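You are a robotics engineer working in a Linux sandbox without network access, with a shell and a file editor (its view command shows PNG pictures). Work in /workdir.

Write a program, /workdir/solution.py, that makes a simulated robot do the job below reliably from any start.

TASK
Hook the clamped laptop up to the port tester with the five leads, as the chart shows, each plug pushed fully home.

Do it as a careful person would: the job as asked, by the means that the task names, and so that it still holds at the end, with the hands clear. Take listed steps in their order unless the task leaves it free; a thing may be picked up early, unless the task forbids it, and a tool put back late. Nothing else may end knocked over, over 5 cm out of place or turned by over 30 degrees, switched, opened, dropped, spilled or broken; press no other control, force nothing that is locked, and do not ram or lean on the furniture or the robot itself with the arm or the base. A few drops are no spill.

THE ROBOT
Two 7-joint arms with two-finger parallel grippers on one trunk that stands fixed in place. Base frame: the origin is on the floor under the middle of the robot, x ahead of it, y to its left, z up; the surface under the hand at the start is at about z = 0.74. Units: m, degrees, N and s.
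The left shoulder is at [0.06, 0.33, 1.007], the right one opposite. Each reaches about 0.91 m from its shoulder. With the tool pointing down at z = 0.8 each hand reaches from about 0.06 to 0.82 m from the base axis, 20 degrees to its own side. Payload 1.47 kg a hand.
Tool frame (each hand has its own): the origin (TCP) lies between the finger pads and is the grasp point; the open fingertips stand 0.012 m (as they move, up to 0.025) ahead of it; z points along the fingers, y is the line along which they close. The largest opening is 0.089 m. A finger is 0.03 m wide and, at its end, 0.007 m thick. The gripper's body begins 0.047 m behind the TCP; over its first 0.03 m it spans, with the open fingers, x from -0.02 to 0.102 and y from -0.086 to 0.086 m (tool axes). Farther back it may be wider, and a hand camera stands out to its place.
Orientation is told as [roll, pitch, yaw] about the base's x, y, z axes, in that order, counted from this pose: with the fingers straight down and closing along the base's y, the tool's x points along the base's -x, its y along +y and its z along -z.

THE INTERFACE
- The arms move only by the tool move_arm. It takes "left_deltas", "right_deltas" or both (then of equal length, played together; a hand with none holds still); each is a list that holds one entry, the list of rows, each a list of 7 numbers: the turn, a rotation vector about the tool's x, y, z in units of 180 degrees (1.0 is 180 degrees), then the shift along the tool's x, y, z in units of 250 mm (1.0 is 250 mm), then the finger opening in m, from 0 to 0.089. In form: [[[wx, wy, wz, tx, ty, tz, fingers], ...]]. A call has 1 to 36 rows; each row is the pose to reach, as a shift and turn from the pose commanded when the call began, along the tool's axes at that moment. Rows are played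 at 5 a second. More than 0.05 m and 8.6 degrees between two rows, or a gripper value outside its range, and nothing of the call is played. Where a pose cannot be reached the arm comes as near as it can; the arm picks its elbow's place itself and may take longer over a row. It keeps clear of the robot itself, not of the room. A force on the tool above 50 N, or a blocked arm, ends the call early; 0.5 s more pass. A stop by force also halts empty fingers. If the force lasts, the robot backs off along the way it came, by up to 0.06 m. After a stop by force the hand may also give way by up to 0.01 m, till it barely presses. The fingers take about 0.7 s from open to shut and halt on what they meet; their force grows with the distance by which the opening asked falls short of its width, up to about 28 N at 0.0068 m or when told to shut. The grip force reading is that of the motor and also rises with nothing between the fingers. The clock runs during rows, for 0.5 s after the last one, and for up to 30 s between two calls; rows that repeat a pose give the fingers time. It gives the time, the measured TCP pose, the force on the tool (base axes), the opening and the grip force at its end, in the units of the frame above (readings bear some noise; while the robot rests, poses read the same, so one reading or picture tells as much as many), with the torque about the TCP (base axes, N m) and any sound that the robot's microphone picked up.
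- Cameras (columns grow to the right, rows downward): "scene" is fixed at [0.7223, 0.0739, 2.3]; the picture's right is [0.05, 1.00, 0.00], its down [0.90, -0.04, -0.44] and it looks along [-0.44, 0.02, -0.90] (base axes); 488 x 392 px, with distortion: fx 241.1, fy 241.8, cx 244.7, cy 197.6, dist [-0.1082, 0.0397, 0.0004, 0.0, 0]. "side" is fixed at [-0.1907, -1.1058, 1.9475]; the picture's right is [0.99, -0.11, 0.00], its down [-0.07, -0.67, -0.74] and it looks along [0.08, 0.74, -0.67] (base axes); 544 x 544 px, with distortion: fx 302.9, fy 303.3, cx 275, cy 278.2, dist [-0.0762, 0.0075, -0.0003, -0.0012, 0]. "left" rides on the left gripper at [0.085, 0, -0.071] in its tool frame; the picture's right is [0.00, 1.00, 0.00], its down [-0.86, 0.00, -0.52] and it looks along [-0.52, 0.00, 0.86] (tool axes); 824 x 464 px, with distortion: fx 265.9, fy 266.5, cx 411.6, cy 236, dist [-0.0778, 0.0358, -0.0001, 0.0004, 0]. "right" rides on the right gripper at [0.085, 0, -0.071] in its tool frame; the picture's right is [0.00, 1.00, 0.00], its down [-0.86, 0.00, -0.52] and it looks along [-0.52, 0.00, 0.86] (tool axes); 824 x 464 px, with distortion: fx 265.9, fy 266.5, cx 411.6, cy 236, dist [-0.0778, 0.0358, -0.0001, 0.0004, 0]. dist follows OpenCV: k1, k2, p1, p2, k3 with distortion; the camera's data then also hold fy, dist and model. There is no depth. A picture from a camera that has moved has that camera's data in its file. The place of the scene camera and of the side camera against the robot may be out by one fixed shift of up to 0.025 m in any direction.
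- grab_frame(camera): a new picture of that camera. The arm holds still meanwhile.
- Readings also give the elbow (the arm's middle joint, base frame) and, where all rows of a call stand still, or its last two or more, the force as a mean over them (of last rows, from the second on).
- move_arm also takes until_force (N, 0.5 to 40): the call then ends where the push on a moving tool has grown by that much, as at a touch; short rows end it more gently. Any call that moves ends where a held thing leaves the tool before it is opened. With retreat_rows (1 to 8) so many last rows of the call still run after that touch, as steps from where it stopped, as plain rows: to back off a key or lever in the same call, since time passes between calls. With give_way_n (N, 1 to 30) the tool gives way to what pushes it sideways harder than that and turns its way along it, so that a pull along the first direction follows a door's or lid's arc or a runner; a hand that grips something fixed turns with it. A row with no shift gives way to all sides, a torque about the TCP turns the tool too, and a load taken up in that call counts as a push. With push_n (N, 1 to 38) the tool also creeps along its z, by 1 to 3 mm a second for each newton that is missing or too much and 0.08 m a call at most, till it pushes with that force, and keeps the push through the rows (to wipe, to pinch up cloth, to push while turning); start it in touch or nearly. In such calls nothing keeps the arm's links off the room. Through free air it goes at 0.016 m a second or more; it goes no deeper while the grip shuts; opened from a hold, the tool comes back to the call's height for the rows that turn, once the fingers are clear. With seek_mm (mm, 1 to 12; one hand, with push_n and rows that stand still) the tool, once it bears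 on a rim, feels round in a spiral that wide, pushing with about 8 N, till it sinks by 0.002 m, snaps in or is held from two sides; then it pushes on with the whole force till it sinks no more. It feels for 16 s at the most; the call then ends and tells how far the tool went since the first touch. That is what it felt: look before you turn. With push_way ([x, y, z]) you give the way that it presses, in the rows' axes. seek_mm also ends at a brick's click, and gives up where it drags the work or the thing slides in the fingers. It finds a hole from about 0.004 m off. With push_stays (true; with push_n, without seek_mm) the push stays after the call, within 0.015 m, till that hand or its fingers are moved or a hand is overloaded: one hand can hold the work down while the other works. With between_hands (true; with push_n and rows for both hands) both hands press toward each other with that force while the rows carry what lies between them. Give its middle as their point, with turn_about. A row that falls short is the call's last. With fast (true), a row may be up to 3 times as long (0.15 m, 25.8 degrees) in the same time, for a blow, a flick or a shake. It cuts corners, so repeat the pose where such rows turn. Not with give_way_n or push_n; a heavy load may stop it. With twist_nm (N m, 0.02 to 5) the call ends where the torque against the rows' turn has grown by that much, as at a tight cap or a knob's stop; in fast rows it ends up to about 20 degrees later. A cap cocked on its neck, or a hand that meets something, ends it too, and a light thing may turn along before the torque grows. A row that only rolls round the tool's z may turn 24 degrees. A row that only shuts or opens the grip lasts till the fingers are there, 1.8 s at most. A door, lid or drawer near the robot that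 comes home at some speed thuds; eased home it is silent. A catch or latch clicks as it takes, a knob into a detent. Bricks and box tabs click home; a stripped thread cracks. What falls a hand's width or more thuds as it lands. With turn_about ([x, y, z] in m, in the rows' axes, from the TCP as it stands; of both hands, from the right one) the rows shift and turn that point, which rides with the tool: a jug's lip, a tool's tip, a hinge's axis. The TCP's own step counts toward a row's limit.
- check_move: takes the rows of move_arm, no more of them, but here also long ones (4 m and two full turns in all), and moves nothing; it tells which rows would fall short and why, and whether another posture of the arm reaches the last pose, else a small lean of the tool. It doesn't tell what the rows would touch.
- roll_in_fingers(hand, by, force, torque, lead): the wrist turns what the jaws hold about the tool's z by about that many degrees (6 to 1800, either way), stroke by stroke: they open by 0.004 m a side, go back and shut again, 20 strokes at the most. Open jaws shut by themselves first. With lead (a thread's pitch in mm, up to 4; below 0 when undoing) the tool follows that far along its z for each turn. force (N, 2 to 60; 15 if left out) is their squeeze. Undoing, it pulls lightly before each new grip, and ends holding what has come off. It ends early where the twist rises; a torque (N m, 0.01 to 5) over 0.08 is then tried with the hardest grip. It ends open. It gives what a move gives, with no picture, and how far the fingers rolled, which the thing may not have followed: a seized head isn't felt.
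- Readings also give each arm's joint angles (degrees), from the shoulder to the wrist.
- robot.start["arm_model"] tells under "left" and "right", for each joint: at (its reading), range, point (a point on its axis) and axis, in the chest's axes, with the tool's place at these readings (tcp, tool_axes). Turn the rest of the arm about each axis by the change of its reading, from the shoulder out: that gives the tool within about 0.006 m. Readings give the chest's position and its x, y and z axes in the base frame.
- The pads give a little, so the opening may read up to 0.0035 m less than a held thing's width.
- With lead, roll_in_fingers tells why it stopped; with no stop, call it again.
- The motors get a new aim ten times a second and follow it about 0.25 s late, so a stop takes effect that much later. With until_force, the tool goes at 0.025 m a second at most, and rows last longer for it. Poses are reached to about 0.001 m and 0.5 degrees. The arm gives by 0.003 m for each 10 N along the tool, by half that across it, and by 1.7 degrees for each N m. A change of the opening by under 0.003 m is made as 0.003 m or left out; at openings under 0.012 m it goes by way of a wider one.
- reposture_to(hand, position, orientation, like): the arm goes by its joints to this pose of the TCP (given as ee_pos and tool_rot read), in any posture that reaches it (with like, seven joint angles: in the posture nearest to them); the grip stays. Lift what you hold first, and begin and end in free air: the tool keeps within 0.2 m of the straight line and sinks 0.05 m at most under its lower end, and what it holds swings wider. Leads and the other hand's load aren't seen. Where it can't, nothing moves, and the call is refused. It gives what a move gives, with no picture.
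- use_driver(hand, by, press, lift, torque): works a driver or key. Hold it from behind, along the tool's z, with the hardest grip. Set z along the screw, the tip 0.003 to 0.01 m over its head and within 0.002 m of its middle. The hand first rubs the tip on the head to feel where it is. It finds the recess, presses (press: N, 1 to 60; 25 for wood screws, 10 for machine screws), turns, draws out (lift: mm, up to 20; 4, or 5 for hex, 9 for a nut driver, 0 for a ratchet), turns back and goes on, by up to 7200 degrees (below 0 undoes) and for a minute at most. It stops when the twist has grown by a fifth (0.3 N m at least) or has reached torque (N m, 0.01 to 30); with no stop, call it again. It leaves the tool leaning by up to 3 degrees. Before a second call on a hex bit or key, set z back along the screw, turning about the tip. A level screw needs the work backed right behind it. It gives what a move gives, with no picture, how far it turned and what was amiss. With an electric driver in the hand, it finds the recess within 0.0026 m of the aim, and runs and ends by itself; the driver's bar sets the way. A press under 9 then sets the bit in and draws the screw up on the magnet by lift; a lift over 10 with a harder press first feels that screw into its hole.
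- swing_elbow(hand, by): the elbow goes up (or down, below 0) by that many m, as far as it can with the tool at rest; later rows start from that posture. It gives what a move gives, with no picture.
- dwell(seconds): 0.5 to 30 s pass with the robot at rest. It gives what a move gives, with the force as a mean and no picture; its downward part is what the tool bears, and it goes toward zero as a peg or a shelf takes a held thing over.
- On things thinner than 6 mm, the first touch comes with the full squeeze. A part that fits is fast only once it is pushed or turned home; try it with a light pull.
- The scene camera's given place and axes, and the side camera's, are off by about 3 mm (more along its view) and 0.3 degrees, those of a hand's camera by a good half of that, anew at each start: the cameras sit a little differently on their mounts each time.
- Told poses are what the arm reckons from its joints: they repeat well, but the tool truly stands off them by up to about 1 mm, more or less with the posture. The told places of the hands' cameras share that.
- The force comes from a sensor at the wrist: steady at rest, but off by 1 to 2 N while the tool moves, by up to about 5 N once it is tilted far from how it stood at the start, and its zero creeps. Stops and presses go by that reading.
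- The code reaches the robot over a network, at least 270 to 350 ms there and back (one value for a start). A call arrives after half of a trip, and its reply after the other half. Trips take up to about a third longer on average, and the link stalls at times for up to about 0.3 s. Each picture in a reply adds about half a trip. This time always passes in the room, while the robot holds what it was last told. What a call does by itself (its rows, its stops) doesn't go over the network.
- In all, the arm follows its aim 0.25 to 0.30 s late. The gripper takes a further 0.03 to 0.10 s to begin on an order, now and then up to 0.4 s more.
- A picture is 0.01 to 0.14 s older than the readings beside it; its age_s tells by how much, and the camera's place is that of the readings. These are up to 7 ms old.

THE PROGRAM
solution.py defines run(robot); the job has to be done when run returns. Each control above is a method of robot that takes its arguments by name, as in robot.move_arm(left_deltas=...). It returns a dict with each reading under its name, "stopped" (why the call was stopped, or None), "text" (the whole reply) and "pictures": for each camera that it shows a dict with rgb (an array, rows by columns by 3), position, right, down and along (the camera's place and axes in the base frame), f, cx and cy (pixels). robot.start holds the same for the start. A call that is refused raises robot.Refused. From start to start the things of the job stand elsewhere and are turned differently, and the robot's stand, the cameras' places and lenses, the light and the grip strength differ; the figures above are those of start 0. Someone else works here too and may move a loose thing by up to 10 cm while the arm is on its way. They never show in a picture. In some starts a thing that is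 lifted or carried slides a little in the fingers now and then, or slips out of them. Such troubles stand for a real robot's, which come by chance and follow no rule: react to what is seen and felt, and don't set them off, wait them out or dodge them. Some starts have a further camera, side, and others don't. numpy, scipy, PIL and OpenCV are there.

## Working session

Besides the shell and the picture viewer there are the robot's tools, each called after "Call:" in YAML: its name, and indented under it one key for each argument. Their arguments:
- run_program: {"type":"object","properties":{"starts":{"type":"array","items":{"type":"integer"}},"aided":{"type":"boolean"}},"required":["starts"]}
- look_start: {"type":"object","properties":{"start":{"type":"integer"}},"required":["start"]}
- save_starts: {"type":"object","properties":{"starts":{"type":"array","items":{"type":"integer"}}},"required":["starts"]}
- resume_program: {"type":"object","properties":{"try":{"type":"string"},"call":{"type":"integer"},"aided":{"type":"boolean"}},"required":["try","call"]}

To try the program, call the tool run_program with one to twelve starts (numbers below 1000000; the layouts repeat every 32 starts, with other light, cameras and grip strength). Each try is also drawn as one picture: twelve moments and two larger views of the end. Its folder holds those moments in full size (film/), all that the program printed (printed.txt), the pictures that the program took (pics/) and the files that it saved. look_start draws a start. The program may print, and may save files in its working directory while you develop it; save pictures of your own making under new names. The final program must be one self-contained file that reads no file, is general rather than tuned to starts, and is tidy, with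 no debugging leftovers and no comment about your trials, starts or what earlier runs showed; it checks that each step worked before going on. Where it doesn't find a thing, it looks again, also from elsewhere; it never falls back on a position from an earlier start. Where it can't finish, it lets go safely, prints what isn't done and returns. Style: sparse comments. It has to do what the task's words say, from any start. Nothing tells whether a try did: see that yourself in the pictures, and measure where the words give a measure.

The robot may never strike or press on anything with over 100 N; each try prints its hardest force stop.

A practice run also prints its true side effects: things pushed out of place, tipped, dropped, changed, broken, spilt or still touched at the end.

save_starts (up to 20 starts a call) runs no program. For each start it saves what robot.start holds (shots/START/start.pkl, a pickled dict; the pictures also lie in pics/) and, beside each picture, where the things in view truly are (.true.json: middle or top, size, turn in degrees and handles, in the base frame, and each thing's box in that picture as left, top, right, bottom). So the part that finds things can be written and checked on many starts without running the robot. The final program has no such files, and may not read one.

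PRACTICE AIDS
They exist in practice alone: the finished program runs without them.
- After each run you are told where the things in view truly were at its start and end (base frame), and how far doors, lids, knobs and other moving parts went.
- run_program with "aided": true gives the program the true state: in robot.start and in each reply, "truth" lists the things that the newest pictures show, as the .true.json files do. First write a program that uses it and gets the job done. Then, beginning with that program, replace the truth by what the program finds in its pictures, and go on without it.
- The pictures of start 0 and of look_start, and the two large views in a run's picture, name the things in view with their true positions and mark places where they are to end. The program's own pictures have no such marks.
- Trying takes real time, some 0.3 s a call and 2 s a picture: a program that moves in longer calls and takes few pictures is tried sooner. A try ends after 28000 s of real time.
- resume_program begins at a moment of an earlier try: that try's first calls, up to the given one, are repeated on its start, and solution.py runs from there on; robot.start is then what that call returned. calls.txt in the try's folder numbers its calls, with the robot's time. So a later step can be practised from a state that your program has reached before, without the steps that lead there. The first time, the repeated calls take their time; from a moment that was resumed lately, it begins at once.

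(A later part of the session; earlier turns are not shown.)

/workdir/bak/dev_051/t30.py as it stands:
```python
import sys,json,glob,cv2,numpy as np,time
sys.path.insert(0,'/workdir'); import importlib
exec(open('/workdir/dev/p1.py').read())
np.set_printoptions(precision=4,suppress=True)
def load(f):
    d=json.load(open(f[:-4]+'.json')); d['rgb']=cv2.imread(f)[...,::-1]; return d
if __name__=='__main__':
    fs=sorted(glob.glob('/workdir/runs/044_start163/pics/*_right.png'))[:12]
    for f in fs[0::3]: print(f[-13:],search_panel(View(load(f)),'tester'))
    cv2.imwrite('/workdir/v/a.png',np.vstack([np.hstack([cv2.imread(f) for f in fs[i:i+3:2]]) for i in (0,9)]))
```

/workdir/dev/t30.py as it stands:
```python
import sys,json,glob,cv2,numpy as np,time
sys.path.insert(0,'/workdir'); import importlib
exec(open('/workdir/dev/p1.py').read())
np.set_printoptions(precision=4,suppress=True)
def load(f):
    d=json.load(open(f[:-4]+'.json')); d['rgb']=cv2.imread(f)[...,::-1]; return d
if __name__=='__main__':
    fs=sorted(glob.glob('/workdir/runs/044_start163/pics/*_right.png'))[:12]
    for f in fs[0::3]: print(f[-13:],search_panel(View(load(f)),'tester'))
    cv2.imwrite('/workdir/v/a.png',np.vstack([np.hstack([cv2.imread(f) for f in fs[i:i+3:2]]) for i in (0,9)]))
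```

Call:
run_program:
  starts: [752351,419212,453123,94659,833129,505206,946911,404602,253164,815966,360611,472222]

```text
start 752351: the program ran to its end; ended at 692 s after 334 calls; force stops 0; side effects: none; picture: runs/062_start752351/film.png
truly, at the start (base frame, m): power lead middle [0.36, 0.079, 0.742]; power plug middle [0.497, 0.07, 0.746], turned -106.0 degrees; power plug middle [0.481, 0.014, 0.746], turned -106.0 degrees; network lead middle [0.401, -0.211, 0.744]; network plug middle [0.536, -0.177, 0.747], turned -87.0 degrees; network plug middle [0.538, -0.235, 0.747], turned -87.0 degrees; video lead middle [0.447, -0.05, 0.743]; video plug middle [0.573, 0.002, 0.746], turned -80.0 degrees; video plug middle [0.584, -0.055, 0.746], turned -80.0 degrees; data lead middle [0.502, 0.204, 0.743]; data plug middle [0.589, 0.309, 0.745], turned -52.0 degrees; data plug middle [0.625, 0.264, 0.745], turned -52.0 degrees; sound lead middle [0.472, -0.178, 0.743]; sound plug middle [0.601, -0.126, 0.745], turned -80.0 degrees; sound plug middle [0.612, -0.183, 0.745], turned -80.0 degrees; swab tube middle [0.675, -0.387, 0.784], turned -90.0 degrees
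truly, at the end (base frame, m): power lead middle [0.569, 0.081, 0.759]; power plug middle [0.67, 0.243, 0.781], turned -90.0 degrees; power plug middle [0.671, -0.083, 0.781], turned -91.0 degrees; network lead middle [0.569, 0.046, 0.761]; network plug middle [0.672, 0.21, 0.782], turned -90.0 degrees; network plug middle [0.672, -0.116, 0.781], turned -90.0 degrees; video lead middle [0.57, 0.013, 0.759]; video plug middle [0.67, 0.176, 0.782], turned -90.0 degrees; video plug middle [0.67, -0.15, 0.782], turned -89.0 degrees; data lead middle [0.579, -0.036, 0.764]; data plug middle [0.67, 0.143, 0.781], turned -90.0 degrees; data plug middle [0.67, -0.215, 0.781], turned -90.0 degrees; sound lead middle [0.579, -0.069, 0.763]; sound plug middle [0.673, 0.111, 0.782], turned -89.0 degrees; sound plug middle [0.673, -0.249, 0.782], turned -91.0 degrees; swab tube middle [0.675, -0.387, 0.784], turned -90.0 degrees

start 419212: the program ran to its end; ended at 773 s after 366 calls; force stops 0; side effects: none; picture: runs/062_start419212/film.png
truly, at the start (base frame, m): power lead middle [0.456, 0.115, 0.743]; power plug middle [0.585, 0.162, 0.746], turned -82.0 degrees; power plug middle [0.593, 0.104, 0.746], turned -82.0 degrees; network lead middle [0.571, -0.348, 0.743]; network plug middle [0.695, -0.285, 0.747], turned -75.0 degrees; network plug middle [0.71, -0.341, 0.747], turned -75.0 degrees; video lead middle [0.488, -0.059, 0.744]; video plug middle [0.615, -0.002, 0.746], turned -69.0 degrees; video plug middle [0.617, -0.039, 0.746], turned -70.0 degrees; data lead middle [0.487, 0.238, 0.743]; data plug middle [0.606, 0.306, 0.745], turned -73.0 degrees; data plug middle [0.623, 0.25, 0.745], turned -73.0 degrees; sound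 lead middle [0.542, -0.128, 0.743]; sound plug middle [0.682, -0.12, 0.745], turned -95.0 degrees; sound plug middle [0.673, -0.177, 0.745], turned -99.0 degrees; swab tube middle [0.725, -0.387, 0.784], turned -90.0 degrees
truly, at the end (base frame, m): power lead middle [0.62, 0.08, 0.759]; power plug middle [0.72, 0.243, 0.781], turned -90.0 degrees; power plug middle [0.721, -0.084, 0.782], turned -90.0 degrees; network lead middle [0.619, 0.047, 0.763]; network plug middle [0.722, 0.21, 0.782], turned -90.0 degrees; network plug middle [0.723, -0.117, 0.782], turned -90.0 degrees; video lead middle [0.62, 0.013, 0.757]; video plug middle [0.72, 0.177, 0.782], turned -90.0 degrees; video plug middle [0.72, -0.149, 0.781], turned -90.0 degrees; data lead middle [0.63, -0.036, 0.763]; data plug middle [0.72, 0.144, 0.781], turned -90.0 degrees; data plug middle [0.72, -0.216, 0.782], turned -90.0 degrees; sound lead middle [0.63, -0.07, 0.761]; sound plug middle [0.723, 0.111, 0.782], turned -90.0 degrees; sound plug middle [0.723, -0.249, 0.782], turned -90.0 degrees; swab tube middle [0.725, -0.387, 0.784], turned -90.0 degrees

start 453123: the program ran to its end; ended at 839 s after 382 calls; force stops 0; side effects: none; picture: runs/062_start453123/film.png
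truly, at the start (base frame, m): power lead middle [0.474, 0.041, 0.743]; power plug middle [0.594, 0.106, 0.746], turned -79.0 degrees; power plug middle [0.613, 0.051, 0.746], turned -74.0 degrees; network lead middle [0.491, -0.351, 0.743]; network plug middle [0.621, -0.304, 0.747], turned -82.0 degrees; network plug middle [0.629, -0.362, 0.747], turned -82.0 degrees; video lead middle [0.45, 0.034, 0.745]; video plug middle [0.572, -0.038, 0.746], turned -131.0 degrees; video plug middle [0.523, -0.079, 0.746], turned -129.0 degrees; data lead middle [0.508, 0.296, 0.743]; data plug middle [0.632, 0.239, 0.745], turned -127.0 degrees; data plug middle [0.598, 0.193, 0.745], turned -127.0 degrees; sound lead middle [0.473, -0.153, 0.743]; sound plug middle [0.613, -0.148, 0.745], turned -100.0 degrees; sound plug middle [0.603, -0.205, 0.745], turned -100.0 degrees
truly, at the end (base frame, m): power lead middle [0.569, 0.03, 0.759]; power plug middle [0.67, 0.193, 0.781], turned -89.0 degrees; power plug middle [0.671, -0.134, 0.782], turned -90.0 degrees; network lead middle [0.569, -0.005, 0.761]; network plug middle [0.672, 0.159, 0.781], turned -90.0 degrees; network plug middle [0.672, -0.166, 0.782], turned -90.0 degrees; video lead middle [0.569, -0.036, 0.76]; video plug middle [0.67, 0.126, 0.782], turned -88.0 degrees; video plug middle [0.67, -0.199, 0.782], turned -90.0 degrees; data lead middle [0.58, -0.086, 0.766]; data plug middle [0.67, 0.093, 0.782], turned -90.0 degrees; data plug middle [0.671, -0.266, 0.781], turned -90.0 degrees; sound lead middle [0.58, -0.119, 0.762]; sound plug middle [0.673, 0.061, 0.782], turned -90.0 degrees; sound plug middle [0.673, -0.299, 0.782], turned -90.0 degrees; swab tube middle [0.675, -0.437, 0.784],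 turned -90.0 degrees

start 94659: the program ran to its end; ended at 828 s after 398 calls; force stops 0; side effects: none; picture: runs/062_start94659/film.png
truly, at the start (base frame, m): power lead middle [0.474, 0.041, 0.743]; power plug middle [0.594, 0.106, 0.746], turned -79.0 degrees; power plug middle [0.613, 0.051, 0.746], turned -74.0 degrees; network lead middle [0.491, -0.351, 0.743]; network plug middle [0.621, -0.304, 0.747], turned -82.0 degrees; network plug middle [0.629, -0.362, 0.747], turned -82.0 degrees; video lead middle [0.45, 0.034, 0.745]; video plug middle [0.572, -0.038, 0.746], turned -131.0 degrees; video plug middle [0.523, -0.079, 0.746], turned -129.0 degrees; data lead middle [0.508, 0.296, 0.743]; data plug middle [0.632, 0.239, 0.745], turned -127.0 degrees; data plug middle [0.598, 0.193, 0.745], turned -127.0 degrees; sound lead middle [0.473, -0.153, 0.743]; sound plug middle [0.613, -0.148, 0.745], turned -100.0 degrees; sound plug middle [0.603, -0.205, 0.745], turned -100.0 degrees; swab tube middle [0.675, -0.437, 0.784], turned -90.0 degrees
truly, at the end (base frame, m): power lead middle [0.569, 0.029, 0.759]; power plug middle [0.67, 0.193, 0.781], turned -89.0 degrees; power plug middle [0.671, -0.134, 0.782], turned -90.0 degrees; network lead middle [0.569, -0.004, 0.762]; network plug middle [0.672, 0.16, 0.782], turned -90.0 degrees; network plug middle [0.673, -0.167, 0.782], turned -90.0 degrees; video lead middle [0.569, -0.037, 0.761]; video plug middle [0.67, 0.126, 0.782], turned -89.0 degrees; video plug middle [0.67, -0.2, 0.782], turned -89.0 degrees; data lead middle [0.58, -0.086, 0.766]; data plug middle [0.67, 0.093, 0.782], turned -90.0 degrees; data plug middle [0.67, -0.266, 0.781],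 turned -90.0 degrees; sound lead middle [0.579, -0.119, 0.762]; sound plug middle [0.673, 0.061, 0.782], turned -89.0 degrees; sound plug middle [0.673, -0.298, 0.782], turned -91.0 degrees; swab tube middle [0.675, -0.437, 0.784], turned -90.0 degrees

start 833129: the program ran to its end; ended at 1511 s after 747 calls; force stops 0; side effects: video lead a on the floor; video lead b on the floor; picture: runs/062_start833129/film.png
truly, at the start (base frame, m): power lead middle [0.473, 0.009, 0.744]; power plug middle [0.563, 0.112, 0.746], turned -52.0 degrees; power plug middle [0.598, 0.067, 0.746], turned -54.0 degrees; network lead middle [0.433, -0.314, 0.743]; network plug middle [0.552, -0.241, 0.747], turned -70.0 degrees; network plug middle [0.571, -0.295, 0.747], turned -70.0 degrees; video lead middle [0.405, 0.015, 0.745]; video plug middle [0.532, 0.059, 0.746], turned -81.0 degrees; video plug middle [0.544, 0.004, 0.746], turned -89.0 degrees; data lead middle [0.341, 0.22, 0.743]; data plug middle [0.47, 0.268, 0.745], turned -82.0 degrees; data plug middle [0.478, 0.211, 0.745], turned -82.0 degrees; sound lead middle [0.435, -0.039, 0.744]; sound plug middle [0.573, -0.041, 0.746], turned -106.0 degrees; sound plug middle [0.563, -0.098, 0.745], turned -101.0 degrees; swab tube middle [0.625, -0.387, 0.784], turned -90.0 degrees
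truly, at the end (base frame, m): power lead middle [0.519, 0.075, 0.761]; power plug middle [0.62, 0.243, 0.781], turned -90.0 degrees; power plug middle [0.621, -0.084, 0.782], turned -90.0 degrees; network lead middle [0.52, 0.045, 0.758]; network plug middle [0.622, 0.209, 0.782], turned -90.0 degrees; network plug middle [0.622, -0.116, 0.782], turned -90.0 degrees; video lead middle [0.154, -0.309, 0.004]; video plug middle [0.147, -0.181, 0.006], turned -7.0 degrees; video plug middle [0.016, -0.344, 0.006], turned 113.0 degrees; data lead middle [0.531, -0.036, 0.763]; data plug middle [0.62, 0.143, 0.782], turned -90.0 degrees; data plug middle [0.621, -0.216, 0.782], turned -90.0 degrees; sound lead middle [0.531, -0.069, 0.76]; sound plug middle [0.623, 0.111, 0.782], turned -89.0 degrees; sound plug middle [0.623, -0.249, 0.782], turned -90.0 degrees; swab tube middle [0.625, -0.387, 0.784], turned -90.0 degrees
Not done: the video lead is not home in the laptop, port VIDEO.
Not done: the video lead is not home in the tester, port VIDEO.

start 505206: the program ran to its end; ended at 869 s after 407 calls; force stops 0; side effects: none; picture: runs/062_start505206/film.png
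truly, at the start (base frame, m): power lead middle [0.512, 0.23, 0.744]; power plug middle [0.648, 0.224, 0.746], turned -105.0 degrees; power plug middle [0.633, 0.168, 0.746], turned -105.0 degrees; network lead middle [0.469, -0.21, 0.743]; network plug middle [0.608, -0.208, 0.747], turned -101.0 degrees; network plug middle [0.596, -0.265, 0.747], turned -101.0 degrees; video lead middle [0.482, -0.012, 0.743]; video plug middle [0.603, 0.053, 0.746], turned -74.0 degrees; video plug middle [0.619, -0.003, 0.746], turned -74.0 degrees; data lead middle [0.372, 0.221, 0.742]; data plug middle [0.478, 0.308, 0.745], turned -63.0 degrees; data plug middle [0.505, 0.257, 0.745], turned -63.0 degrees; sound lead middle [0.438, -0.116, 0.743]; sound plug middle [0.572, -0.075, 0.745], turned -85.0 degrees; sound plug middle [0.577, -0.133, 0.745], turned -85.0 degrees; swab tube middle [0.675, -0.337, 0.784], turned -90.0 degrees
truly, at the end (base frame, m): power lead middle [0.567, 0.128, 0.76]; power plug middle [0.671, 0.292, 0.782], turned -90.0 degrees; power plug middle [0.671, -0.034, 0.782], turned -90.0 degrees; network lead middle [0.568, 0.096, 0.763]; network plug middle [0.672, 0.259, 0.782], turned -90.0 degrees; network plug middle [0.672, -0.067, 0.782], turned -90.0 degrees; video lead middle [0.57, 0.063, 0.757]; video plug middle [0.67, 0.226, 0.782], turned -89.0 degrees; video plug middle [0.67, -0.1, 0.781], turned -90.0 degrees; data lead middle [0.58, 0.014, 0.765]; data plug middle [0.67, 0.193, 0.782], turned -90.0 degrees; data plug middle [0.67, -0.166, 0.782], turned -90.0 degrees; sound lead middle [0.58, -0.02, 0.761]; sound plug middle [0.673, 0.16, 0.782], turned -89.0 degrees; sound plug middle [0.673, -0.199, 0.782], turned -91.0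 degrees; swab tube middle [0.675, -0.337, 0.784], turned -90.0 degrees

start 946911: the program ran to its end; ended at 766 s after 368 calls; force stops 0; side effects: none; picture: runs/062_start946911/film.png
truly, at the start (base frame, m): power lead middle [0.36, 0.079, 0.742]; power plug middle [0.497, 0.07, 0.746], turned -106.0 degrees; power plug middle [0.481, 0.014, 0.746], turned -106.0 degrees; network lead middle [0.401, -0.211, 0.744]; network plug middle [0.536, -0.177, 0.747], turned -87.0 degrees; network plug middle [0.538, -0.235, 0.747], turned -87.0 degrees; video lead middle [0.447, -0.05, 0.743]; video plug middle [0.573, 0.002, 0.746], turned -80.0 degrees; video plug middle [0.584, -0.055, 0.746], turned -80.0 degrees; data lead middle [0.502, 0.204, 0.743]; data plug middle [0.589, 0.309, 0.745], turned -52.0 degrees; data plug middle [0.625, 0.264, 0.745], turned -52.0 degrees; sound lead middle [0.472, -0.178, 0.743]; sound plug middle [0.601, -0.126, 0.745], turned -80.0 degrees; sound plug middle [0.612, -0.183, 0.745], turned -80.0 degrees; swab tube middle [0.675, -0.387, 0.784], turned -90.0 degrees
truly, at the end (base frame, m): power lead middle [0.569, 0.08, 0.759]; power plug middle [0.67, 0.243, 0.781], turned -90.0 degrees; power plug middle [0.671, -0.084, 0.782], turned -90.0 degrees; network lead middle [0.569, 0.046, 0.761]; network plug middle [0.672, 0.21, 0.782], turned -90.0 degrees; network plug middle [0.672, -0.116, 0.781], turned -90.0 degrees; video lead middle [0.57, 0.013, 0.759]; video plug middle [0.67, 0.176, 0.782], turned -90.0 degrees; video plug middle [0.67, -0.15, 0.782], turned -89.0 degrees; data lead middle [0.58, -0.036, 0.764]; data plug middle [0.67, 0.143, 0.781], turned -90.0 degrees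; data plug middle [0.67, -0.215, 0.781], turned -90.0 degrees; sound lead middle [0.579, -0.068, 0.763]; sound plug middle [0.673, 0.11, 0.782], turned -89.0 degrees; sound plug middle [0.673, -0.249, 0.782], turned -90.0 degrees; swab tube middle [0.675, -0.387, 0.784], turned -90.0 degrees

start 404602: the program ran to its end; ended at 963 s after 451 calls; force stops 0; side effects: none; picture: runs/062_start404602/film.png
truly, at the start (base frame, m): power lead middle [0.302, -0.057, 0.741]; power plug middle [0.424, 0.006, 0.746], turned -74.0 degrees; power plug middle [0.439, -0.049, 0.746], turned -74.0 degrees; network lead middle [0.446, -0.418, 0.743]; network plug middle [0.548, -0.323, 0.747], turned -59.0 degrees; network plug middle [0.578, -0.373, 0.747], turned -59.0 degrees; video lead middle [0.465, -0.006, 0.743]; video plug middle [0.599, -0.034, 0.746], turned -114.0 degrees; video plug middle [0.576, -0.087, 0.746], turned -114.0 degrees; data lead middle [0.462, 0.304, 0.743]; data plug middle [0.586, 0.247, 0.745], turned -127.0 degrees; data plug middle [0.551, 0.2, 0.745], turned -127.0 degrees; sound lead middle [0.419, -0.228, 0.743]; sound plug middle [0.529, -0.142, 0.745], turned -63.0 degrees; sound plug middle [0.555, -0.193, 0.745], turned -63.0 degrees; swab tube middle [0.625, -0.437, 0.784], turned -90.0 degrees
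truly, at the end (base frame, m): power lead middle [0.52, 0.029, 0.76]; power plug middle [0.621, 0.193, 0.782], turned -90.0 degrees; power plug middle [0.621, -0.134, 0.782], turned -90.0 degrees; network lead middle [0.518, -0.011, 0.762]; network plug middle [0.622, 0.159, 0.782], turned -90.0 degrees; network plug middle [0.622, -0.167, 0.782], turned -90.0 degrees; video lead middle [0.52, -0.037, 0.758]; video plug middle [0.62, 0.126, 0.782], turned -88.0 degrees; video plug middle [0.621, -0.2, 0.782], turned -90.0 degrees; data lead middle [0.53, -0.086, 0.764]; data plug middle [0.62, 0.093, 0.782], turned -90.0 degrees; data plug middle [0.62, -0.266, 0.781], turned -90.0 degrees; sound lead middle [0.53, -0.12, 0.762]; sound plug middle [0.623, 0.06, 0.782], turned -89.0 degrees; sound plug middle [0.623, -0.299, 0.782], turned -90.0 degrees; screen cloth middle [0.437, -0.244, 0.752], its own corners [[0.466, -0.061, 0.763], [0.429, -0.221, 0.741], [0.533, -0.375, 0.741], [0.339, -0.311, 0.741]], 35% lying open
Not right: a lead is caught in something loose and has drawn it out of place.

start 253164: the program ran to its end; ended at 834 s after 393 calls; force stops 0; side effects: none; picture: runs/062_start253164/film.png
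truly, at the start (base frame, m): power lead middle [0.456, 0.115, 0.743]; power plug middle [0.585, 0.162, 0.746], turned -82.0 degrees; power plug middle [0.593, 0.104, 0.746], turned -82.0 degrees; network lead middle [0.571, -0.348, 0.743]; network plug middle [0.695, -0.285, 0.747], turned -75.0 degrees; network plug middle [0.71, -0.341, 0.747], turned -75.0 degrees; video lead middle [0.488, -0.059, 0.744]; video plug middle [0.615, -0.002, 0.746], turned -69.0 degrees; video plug middle [0.617, -0.039, 0.746], turned -70.0 degrees; data lead middle [0.487, 0.238, 0.743]; data plug middle [0.606, 0.306, 0.745], turned -73.0 degrees; data plug middle [0.623, 0.25, 0.745], turned -73.0 degrees; sound lead middle [0.542, -0.128, 0.743]; sound plug middle [0.682, -0.12, 0.745], turned -95.0 degrees; sound plug middle [0.673, -0.177, 0.745], turned -99.0 degrees; screen cloth middle [0.525, -0.525, 0.756], its own corners [[0.497, -0.408, 0.741], [0.529, -0.502, 0.741], [0.615, -0.65, 0.743], [0.46, -0.497, 0.742]], 28% lying open
truly, at the end (base frame, m): power lead middle [0.62, 0.08, 0.759]; power plug middle [0.721, 0.243, 0.782], turned -90.0 degrees; power plug middle [0.721, -0.084, 0.781], turned -90.0 degrees; network lead middle [0.618, 0.047, 0.763]; network plug middle [0.722, 0.21, 0.782], turned -90.0 degrees; network plug middle [0.722, -0.116, 0.782], turned -90.0 degrees; video lead middle [0.62, 0.013, 0.758]; video plug middle [0.72, 0.176, 0.782], turned -89.0 degrees; video plug middle [0.72, -0.15, 0.782], turned -89.0 degrees; data lead middle [0.63, -0.036, 0.764]; data plug middle [0.72, 0.143, 0.781], turned -90.0 degrees; data plug middle [0.721, -0.216, 0.782], turned -90.0 degrees; sound lead middle [0.63, -0.07, 0.762]; sound plug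 middle [0.723, 0.111, 0.782], turned -89.0 degrees; sound plug middle [0.723, -0.249, 0.782], turned -90.0 degrees; swab tube middle [0.725, -0.387, 0.784], turned -90.0 degrees

start 815966: the program ran to its end; ended at 1091 s after 487 calls; force stops 0; side effects: none; picture: runs/062_start815966/film.png
truly, at the start (base frame, m): power lead middle [0.418, 0.0, 0.743]; power plug middle [0.544, 0.054, 0.746], turned -79.0 degrees; power plug middle [0.556, -0.003, 0.746], turned -80.0 degrees; network lead middle [0.442, -0.372, 0.743]; network plug middle [0.554, -0.288, 0.747], turned -65.0 degrees; network plug middle [0.578, -0.34, 0.747], turned -65.0 degrees; video lead middle [0.413, -0.086, 0.746]; video plug middle [0.552, -0.106, 0.746], turned -107.0 degrees; video plug middle [0.527, -0.158, 0.746], turned -116.0 degrees; data lead middle [0.523, 0.088, 0.743]; data plug middle [0.625, 0.065, 0.745], turned -78.0 degrees; data plug middle [0.637, 0.008, 0.745], turned -78.0 degrees; sound lead middle [0.465, -0.117, 0.743]; sound plug middle [0.603, -0.161, 0.745], turned -119.0 degrees; sound plug middle [0.565, -0.206, 0.745], turned -116.0 degrees
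truly, at the end (base frame, m): power lead middle [0.569, -0.02, 0.762]; power plug middle [0.671, 0.143, 0.782], turned -90.0 degrees; power plug middle [0.671, -0.184, 0.782], turned -90.0 degrees; network lead middle [0.568, -0.054, 0.764]; network plug middle [0.672, 0.109, 0.782], turned -90.0 degrees; network plug middle [0.672, -0.217, 0.782], turned -90.0 degrees; video lead middle [0.575, -0.087, 0.756]; video plug middle [0.67, -0.25, 0.782], turned 91.0 degrees; video plug middle [0.67, 0.076, 0.782], turned -89.0 degrees; data lead middle [0.589, -0.127, 0.76]; data plug middle [0.67, 0.044, 0.782], turned -90.0 degrees; data plug middle [0.671, -0.316, 0.782], turned -90.0 degrees; sound lead middle [0.58, -0.172, 0.76]; sound plug middle [0.673, 0.011, 0.782], turned -90.0 degrees; sound plug middle [0.673, -0.349, 0.782], turned -90.0 degrees; swab tube middle [0.675, -0.487, 0.784], turned -90.0 degrees

start 360611: the program ran to its end; ended at 878 s after 403 calls; force stops 0; side effects: none; picture: runs/062_start360611/film.png
truly, at the start (base frame, m): power lead middle [0.474, 0.041, 0.743]; power plug middle [0.594, 0.106, 0.746], turned -79.0 degrees; power plug middle [0.613, 0.051, 0.746], turned -74.0 degrees; network lead middle [0.491, -0.351, 0.743]; network plug middle [0.621, -0.304, 0.747], turned -82.0 degrees; network plug middle [0.629, -0.362, 0.747], turned -82.0 degrees; video lead middle [0.45, 0.034, 0.745]; video plug middle [0.572, -0.038, 0.746], turned -131.0 degrees; video plug middle [0.523, -0.079, 0.746], turned -129.0 degrees; data lead middle [0.508, 0.296, 0.743]; data plug middle [0.632, 0.239, 0.745], turned -127.0 degrees; data plug middle [0.598, 0.193, 0.745], turned -127.0 degrees;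 sound lead middle [0.473, -0.153, 0.743]; sound plug middle [0.613, -0.148, 0.745], turned -100.0 degrees; sound plug middle [0.603, -0.205, 0.745], turned -100.0 degrees; swab tube middle [0.675, -0.437, 0.784], turned -90.0 degrees
truly, at the end (base frame, m): power lead middle [0.57, 0.03, 0.759]; power plug middle [0.671, 0.193, 0.782], turned -90.0 degrees; power plug middle [0.671, -0.134, 0.782], turned -90.0 degrees; network lead middle [0.569, -0.004, 0.762]; network plug middle [0.672, 0.16, 0.782], turned -90.0 degrees; network plug middle [0.673, -0.167, 0.782], turned -90.0 degrees; video lead middle [0.569, -0.035, 0.76]; video plug middle [0.67, 0.127, 0.782], turned -90.0 degrees; video plug middle [0.67, -0.199, 0.781], turned -90.0 degrees; data lead middle [0.58, -0.086, 0.765]; data plug middle [0.67, 0.093, 0.781], turned -90.0 degrees; data plug middle [0.67, -0.266, 0.781], turned -90.0 degrees; sound lead middle [0.579, -0.119, 0.762]; sound plug middle [0.673, 0.061, 0.782], turned -89.0 degrees; sound plug middle [0.673, -0.299, 0.782], turned -91.0 degrees; swab tube middle [0.675, -0.437, 0.784], turned -90.0 degrees

start 472222: the program ran to its end; ended at 976 s after 434 calls; force stops 0; side effects: none; picture: runs/062_start472222/film.png
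truly, at the start (base frame, m): power lead middle [0.418, 0.0, 0.743]; power plug middle [0.544, 0.054, 0.746], turned -79.0 degrees; power plug middle [0.556, -0.003, 0.746], turned -80.0 degrees; network lead middle [0.442, -0.372, 0.743]; network plug middle [0.554, -0.288, 0.747], turned -65.0 degrees; network plug middle [0.578, -0.34, 0.747], turned -65.0 degrees; video lead middle [0.413, -0.086, 0.746]; video plug middle [0.552, -0.106, 0.746], turned -107.0 degrees; video plug middle [0.527, -0.158, 0.746], turned -116.0 degrees; data lead middle [0.523, 0.088, 0.743]; data plug middle [0.625, 0.065, 0.745], turned -78.0 degrees; data plug middle [0.637, 0.008, 0.745], turned -78.0 degrees; sound lead middle [0.465, -0.117, 0.743]; sound plug middle [0.603, -0.161, 0.745], turned -119.0 degrees; sound plug middle [0.565, -0.206, 0.745], turned -116.0 degrees
truly, at the end (base frame, m): power lead middle [0.569, -0.021, 0.761]; power plug middle [0.671, 0.143, 0.782], turned -90.0 degrees; power plug middle [0.671, -0.184, 0.782], turned -90.0 degrees; network lead middle [0.569, -0.054, 0.763]; network plug middle [0.672, 0.109, 0.782], turned -90.0 degrees; network plug middle [0.673, -0.217, 0.782], turned -90.0 degrees; video lead middle [0.57, -0.081, 0.759]; video plug middle [0.67, 0.076, 0.782], turned -90.0 degrees; video plug middle [0.67, -0.25, 0.782], turned -89.0 degrees; data lead middle [0.59, -0.127, 0.76]; data plug middle [0.67, 0.043, 0.781], turned -90.0 degrees; data plug middle [0.67, -0.316, 0.781], turned -90.0 degrees; sound lead middle [0.58, -0.17, 0.762]; sound plug middle [0.673, 0.011, 0.782], turned -90.0 degrees; sound plug middle [0.673, -0.349, 0.782], turned -90.0 degrees; swab tube middle [0.675, -0.487, 0.784], turned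 -90.0 degrees
```

```bash
cd /workdir; cat dev/seq.py; python dev/seq.py 062_start833129; ls v | head -30; grep -c . runs/062_start833129/calls.txt; grep -n -i "thud\|sound\|heard" runs/062_start833129/calls.txt | head -20; head -30 runs/062_start833129/calls.txt | cut -c1-250
```

```text
# seq.py RUN : every survey of a try from above
import sys,glob,cv2,numpy as np
sys.path.insert(0,'/workdir/dev')
from t30 import *
r='/workdir/runs/'+sys.argv[1]
num=lambda f:int(f.split('/')[-1].split('_')[0])
L,R=([f for f in sorted(glob.glob(f'{r}/pics/*_{h}.png'),key=num)] for h in ('left','right'))
_,p=search_panel(View(load(R[0])),'tester')
L,R=([f for f in F if abs(load(f)['position'][2]-1.145)<0.004] for F in (L,R))
g=np.stack(np.meshgrid(np.arange(p[0]+.02,p[0]-.37,-.0022),np.arange(p[1]+.5,p[1]-.25,-.0022),[.745],indexing='ij'),-1)[:,:,0]
ims=[]
for k,(l,q) in enumerate(zip(L,R)):
    im=np.where((g[...,1]>p[1]+.155)[...,None],View(load(l)).sample(g),View(load(q)).sample(g))[...,::-1].astype(np.uint8).copy()
    cv2.putText(im,f'{k} #{num(l)}',(3,170),0,.55,(0,0,255),2); ims.append(im)
ims+=[ims[0]*0]*(-len(ims)%5)
cv2.imwrite('/workdir/v/a.png',np.vstack([np.hstack(ims[i:i+5]) for i in range(0,len(ims),5)]))
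a.png
b.png
m0.png
m1.png
o1.txt
o2.txt
747
1 3.9 s move_arm
2 4.2 s grab_frame
3 4.9 s grab_frame
4 7.7 s move_arm
5 8.0 s grab_frame
6 11.6 s grab_frame
7 19.9 s move_arm
8 23.3 s reposture_to
9 26.9 s reposture_to
10 27.2 s grab_frame
11 27.8 s grab_frame
12 36.8 s move_arm
13 37.1 s grab_frame
14 38.6 s move_arm
15 41.0 s move_arm
16 42.3 s move_arm
17 44.0 s move_arm
18 47.9 s move_arm
19 55.0 s move_arm
20 59.1 s move_arm
21 62.0 s move_arm
22 65.5 s move_arm
23 71.6 s move_arm
24 74.1 s move_arm
25 77.8 s move_arm
26 81.6 s move_arm
27 84.5 s move_arm
28 85.8 s move_arm
29 91.5 s move_arm
30 92.8 s move_arm
```

View /workdir/runs/062_start833129/film.png

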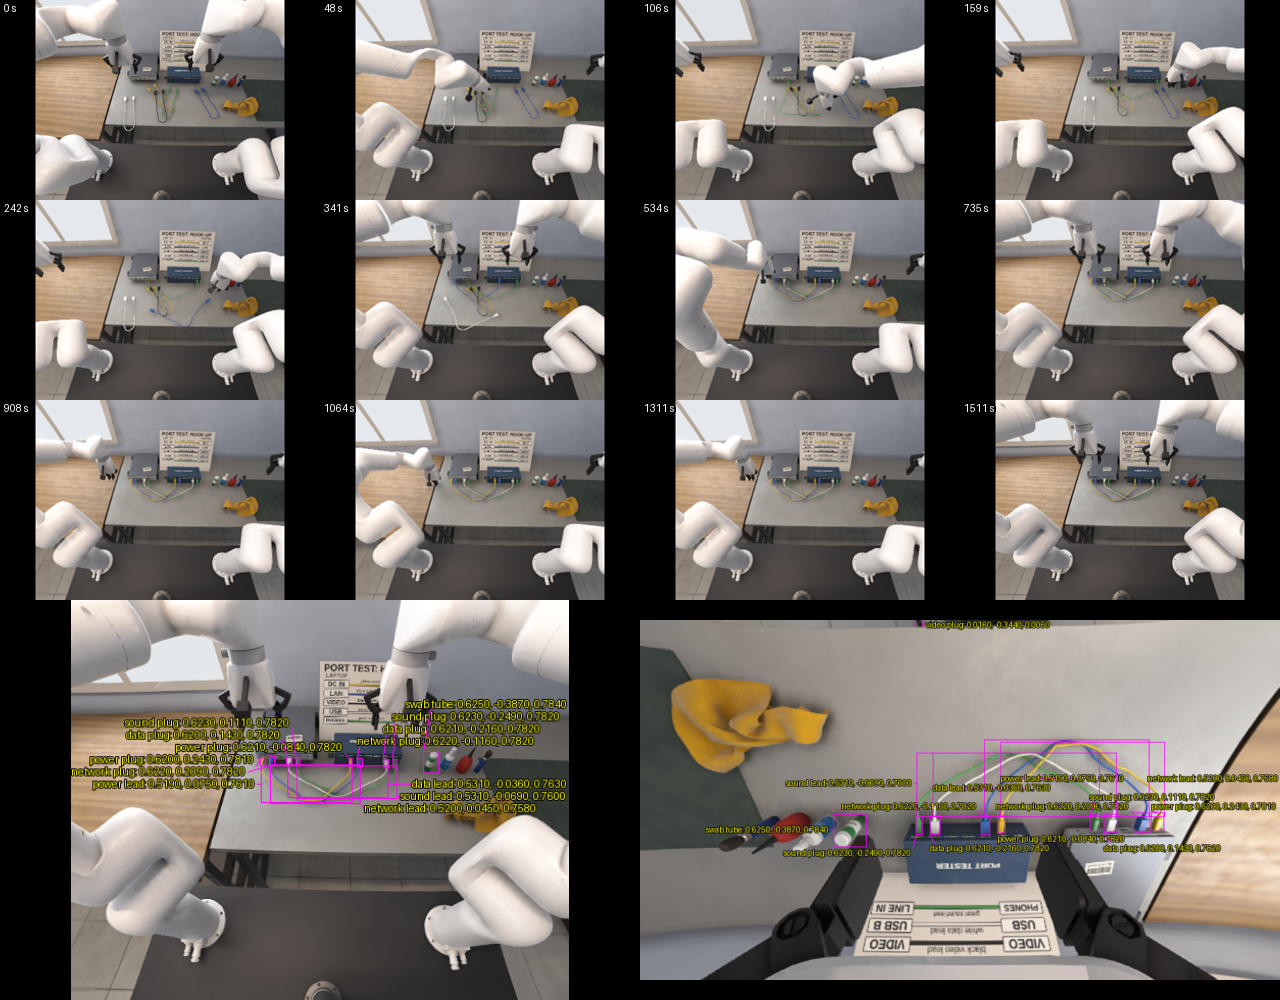

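View /workdir/v/a.png

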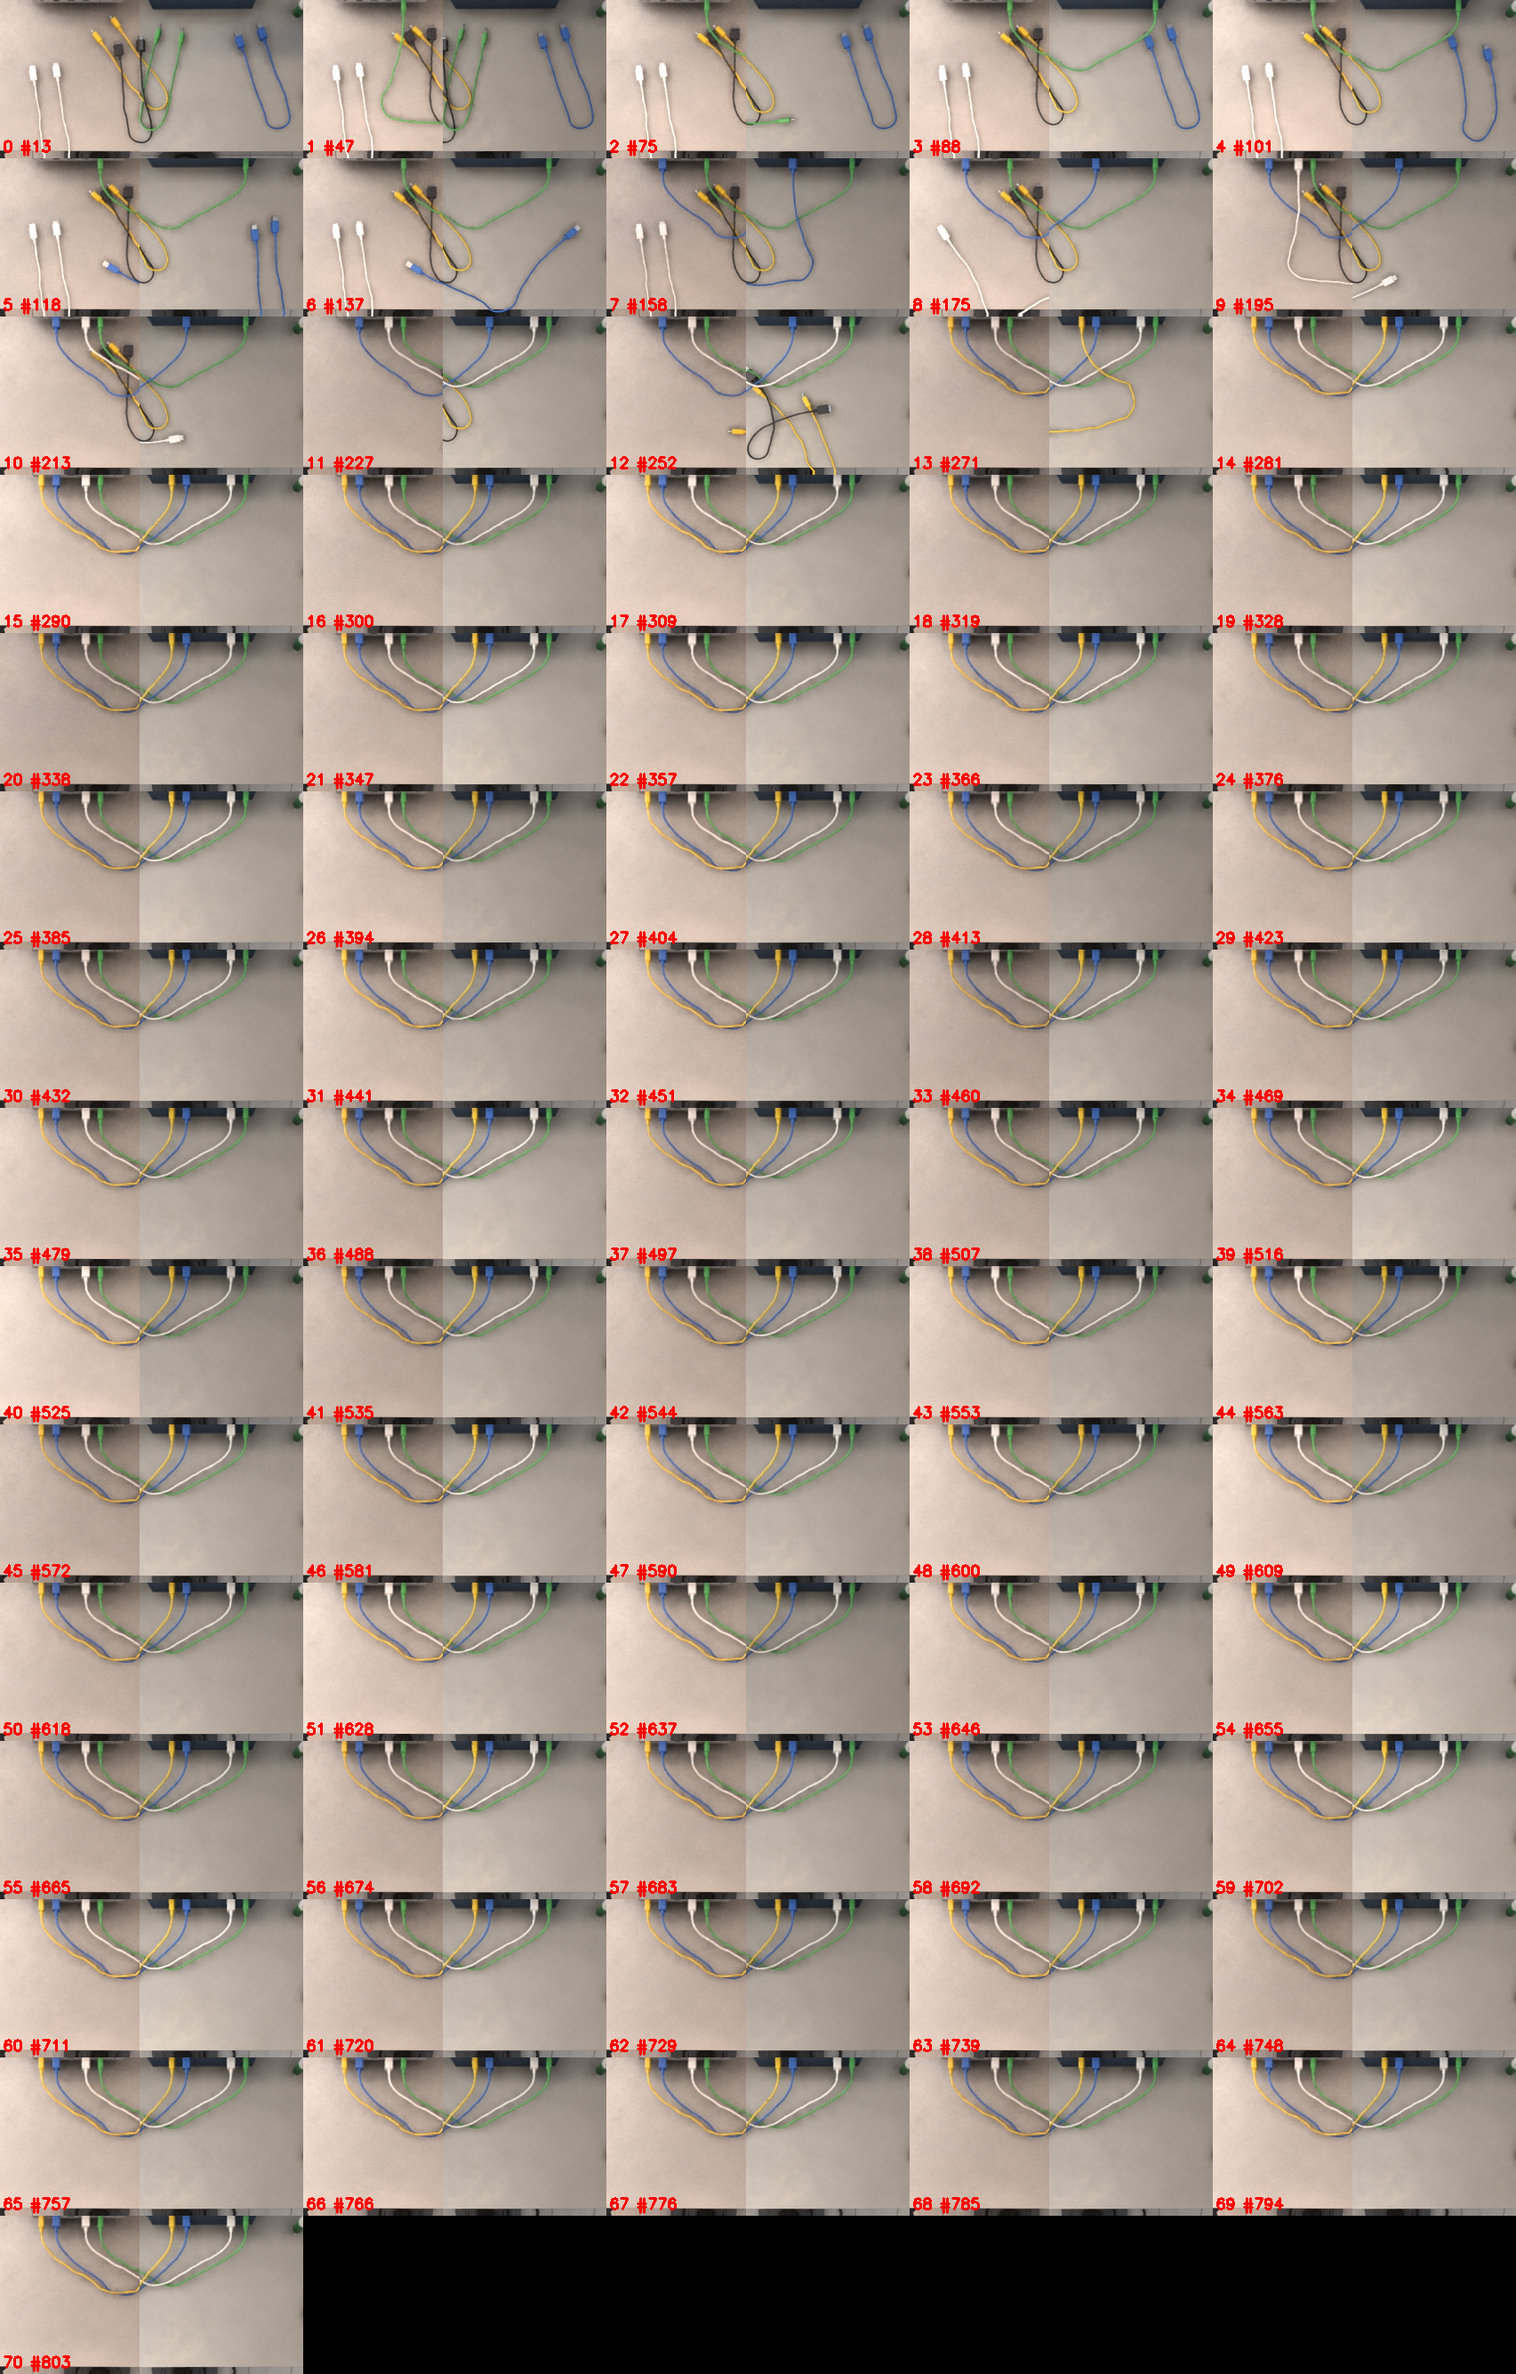

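```bash
cd /workdir; ls runs/062_start833129 runs/062_start833129/film; cat dev/rp.py | head -60; cat dev/dbg.py | head -120
```

```text
runs/062_start833129:
calls.txt
film
film.png
pics
printed.txt
solution.py

runs/062_start833129/film:
00_0s.png
01_48s.png
02_106s.png
03_159s.png
04_242s.png
05_341s.png
06_534s.png
07_735s.png
08_908s.png
09_1064s.png
10_1311s.png
11_1511s.png
import sys,json,pickle,glob,time; sys.path.insert(0,'dev')
from ds import *
def pic(r,n,h):
    g=[int(l.split()[0]) for l in open(f'runs/{r}/calls.txt') if 'grab' in l]
    fs=sorted((f[:-4] for f in glob.glob(f'runs/{r}/pics/*.png') if '/000_' not in f),key=lambda f:int(f.split('/')[-1].split('_')[0]))
    f=fs[next(i for i,c in enumerate(g) if c>=n)]; assert f.endswith(h),f; p=json.load(open(f+'.json')); p['rgb']=cv2.imread(f+'.png')[...,::-1]; return p
class R: start={}
def job(g,r,k):
    s=pickle.load(open(f'runs/{r}/s{k:02d}.pkl','rb')); j=g['Job'](R())
    j.shift,j.panel,j.filled=s['shift'],s['panel'],set(s['filled']); j.history=[(n,g['Step'](0,k,p,())) for n,k,p in s.get('history',[])]
    j.arms.move=lambda *a,**k:True; j.step_back=lambda *a,**k:None; j.arms.picture=lambda h:pic(r,s['pics'][h],h); j.call=s['call']
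    return j
def parts(g): load(g,'p1','p2','p3','p4','p5','p6','draw'); np.set_printoptions(precision=3,suppress=True,linewidth=200)


import pickle, traceback
np.set_printoptions(precision=3, suppress=True, linewidth=200)
class Spy:
    def __init__(s, r): s.r, s.n, s.start, s.clock, s.last = r, 0, r.start, 0, {}
    def __getattr__(s, k):
        f = getattr(s.r, k)
        if k == 'Refused': return f
        def g(*a, **kw):
            o = f(*a, **kw); s.n += 1; s.clock = o.get('clock', s.clock)
            if k == 'grab_frame': s.last[kw['camera']] = s.n; s.truth = o.get('truth')
            st = o.get('stopped')
            if o.get('heard') and o['heard'] != 'snap': log('  !! heard', o['heard'], 'call', s.n); Dbg.noises.append(o['heard'])
            if k == 'reposture_to': log('  reposture', kw['hand'])
            if st and 'as much as was asked' not in st: log('  !! stopped', st[:110], 'call', s.n)
            if 'out of reach' in o.get('text', '') or 'fell short' in o.get('text', ''): log('  !! reach', s.n, [l for l in o['text'].split('\n') if 'reach' in l or 'short' in l][0][:150])
            return o
        return g
BIAS = lambda: 0
LOG = open('log.txt', 'w')
def log(*a): print(*a, file=LOG, flush=True)
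class Dbg(Job):
    k = -1; story = ''; noises = []
    def survey(s, *a):
        was = set(s.filled); r = super().survey(*a); s.k += 1
        if s.unseen: log('  !! unseen', s.unseen); s.story += ' (unseen)'
        s.im, s.P = draw(s.map, s.plugs, s.hung)
        s.save('')
        pickle.dump(dict(shift=s.shift, panel=s.panel, filled=was, pics=dict(s.robot.last), call=s.robot.n, history=[(n, t.kind, t.place) for n, t in s.history]), open(f's{s.k:02d}.pkl', 'wb'))
        if any(abs(v) > 5 for v in s.skew.values()): log('  skew', {k: int(v) for k, v in s.skew.items() if abs(v) > 5})
        miss = [n for n in LEADS if len(s.plugs[n]) < len(s.empty(n))]
        if miss: log(f'  !! survey {s.k} misses', miss); s.story += '?'
        return r
    def measure_panels(s):
        r = super().measure_panels(); log('   panels', r, s.panel); s.story += '(panel)' * (not r); return r
    def save(s, tag):
        cv2.putText(s.im, f'{s.k} {tag}', (5, 45), 0, 0.7, (0, 255, 255), 2); cv2.imwrite(f'm{s.k:02d}.png', s.im)
    def next_step(s):
        name, t = super().next_step()
        if t:
            log(f'{s.k} t={s.robot.clock:.0f} call {s.robot.n}', told(s, name, t)); mark(s.im, s.P, t); s.save(f'{t.kind} {name} c{t.cost:.1f}')
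            s.story += ' ' + ('L' if t.kind == 'plug_in' and len(t.details) > 2 else 'D' if t.kind == 'drag' and t.details[3] > 0.01 else dict(drag='d', relay='r', plug_in='I', press_again='S')[t.kind]) + name[0] + ('%.0f' % t.cost if t.cost > 3.5 else '')
        return name, t
    def pick(s, *a):
        r = super().pick(*a); s.story += '~' * bool(a[2].run_in)
        if r is None: s.story += '!'; log('   !! pick failed')
        return r
    def insert(s, *a):
        r = super().insert(*a)
        if not r: s.story += '!!'; log('   !! insert failed')
        return r
    def lower(s, hand, place, turn):
        r = super().lower(hand, place, turn)
        if r > 0.002: log('   lower rest %.4f' % r); s.story += '^'
        return r
    def holds(s, hand, *w):
        r = super().holds(hand, *w)
        if not r: log('   !! opening', s.arms.reading[hand + '_opening'])
        return r
    def push(s, hand, force, *a):
        p = s.arms.pose(hand)[0]; n = s.arms.sounds.count('snap'); r = super().push(hand, force, *a); e = (s.arms.pose(hand)[0] - p) * 1000
        ok = s.arms.sounds.count('snap') > n
        if s.again: s.deep = e, s.arms.reading[hand + '_force']; s.story += '(snap)' * ok; return r
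        log('   push', force, 'from', ((p - s.before) * 1000 - [11, 0, 0]).round(1), 'by', e.round(1), 'snap' * ok, s.arms.reading[hand + '_force'], s.arms.reading['stopped'])
        s.pecks += force == 15
        if force > 20 and not ok: s.story += '(no%d)' % force
        return r
    def enter(s, name, hand, before, turn):
        s.before, s.pecks = before, 0
        r = super().enter(name, hand, before + BIAS(), turn)
        s.story += '(%d)' % s.pecks * (s.pecks != 1)
        return r
    def hand_over(s, *a): s.story += '(hand)'; return super().hand_over(*a)
    def press_again(s, *a): s.story += 'P'; s.again = True; super().press_again(*a); s.again = False; log('   again', a, s.deep); s.story += '(empty)' * (a not in s.filled)
    again = False; deep = None
def logged(f, pick):
    def g(*a):
        r = f(*a); log('   ', f.__name__, '%.2f' % r[pick], r[1] * 1000 if f.__name__ == 'mounting_shift' else ''); return r
    return g
search_panel, mounting_shift, fit_plug = logged(search_panel, 0), logged(mounting_shift, 0), logged(fit_plug, 2)
def run(robot):
    j = Dbg(Spy(robot))
    try: j.find_panels() and j.work(); j.stand_down()
    except Exception: log(traceback.format_exc()); j.story += ' EXC'
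    print(len(j.filled), 'filled', j.story, j.noises, 'CLOTH' * any(j.map.meets_bulk(c) for c in j.hung.values()))
```

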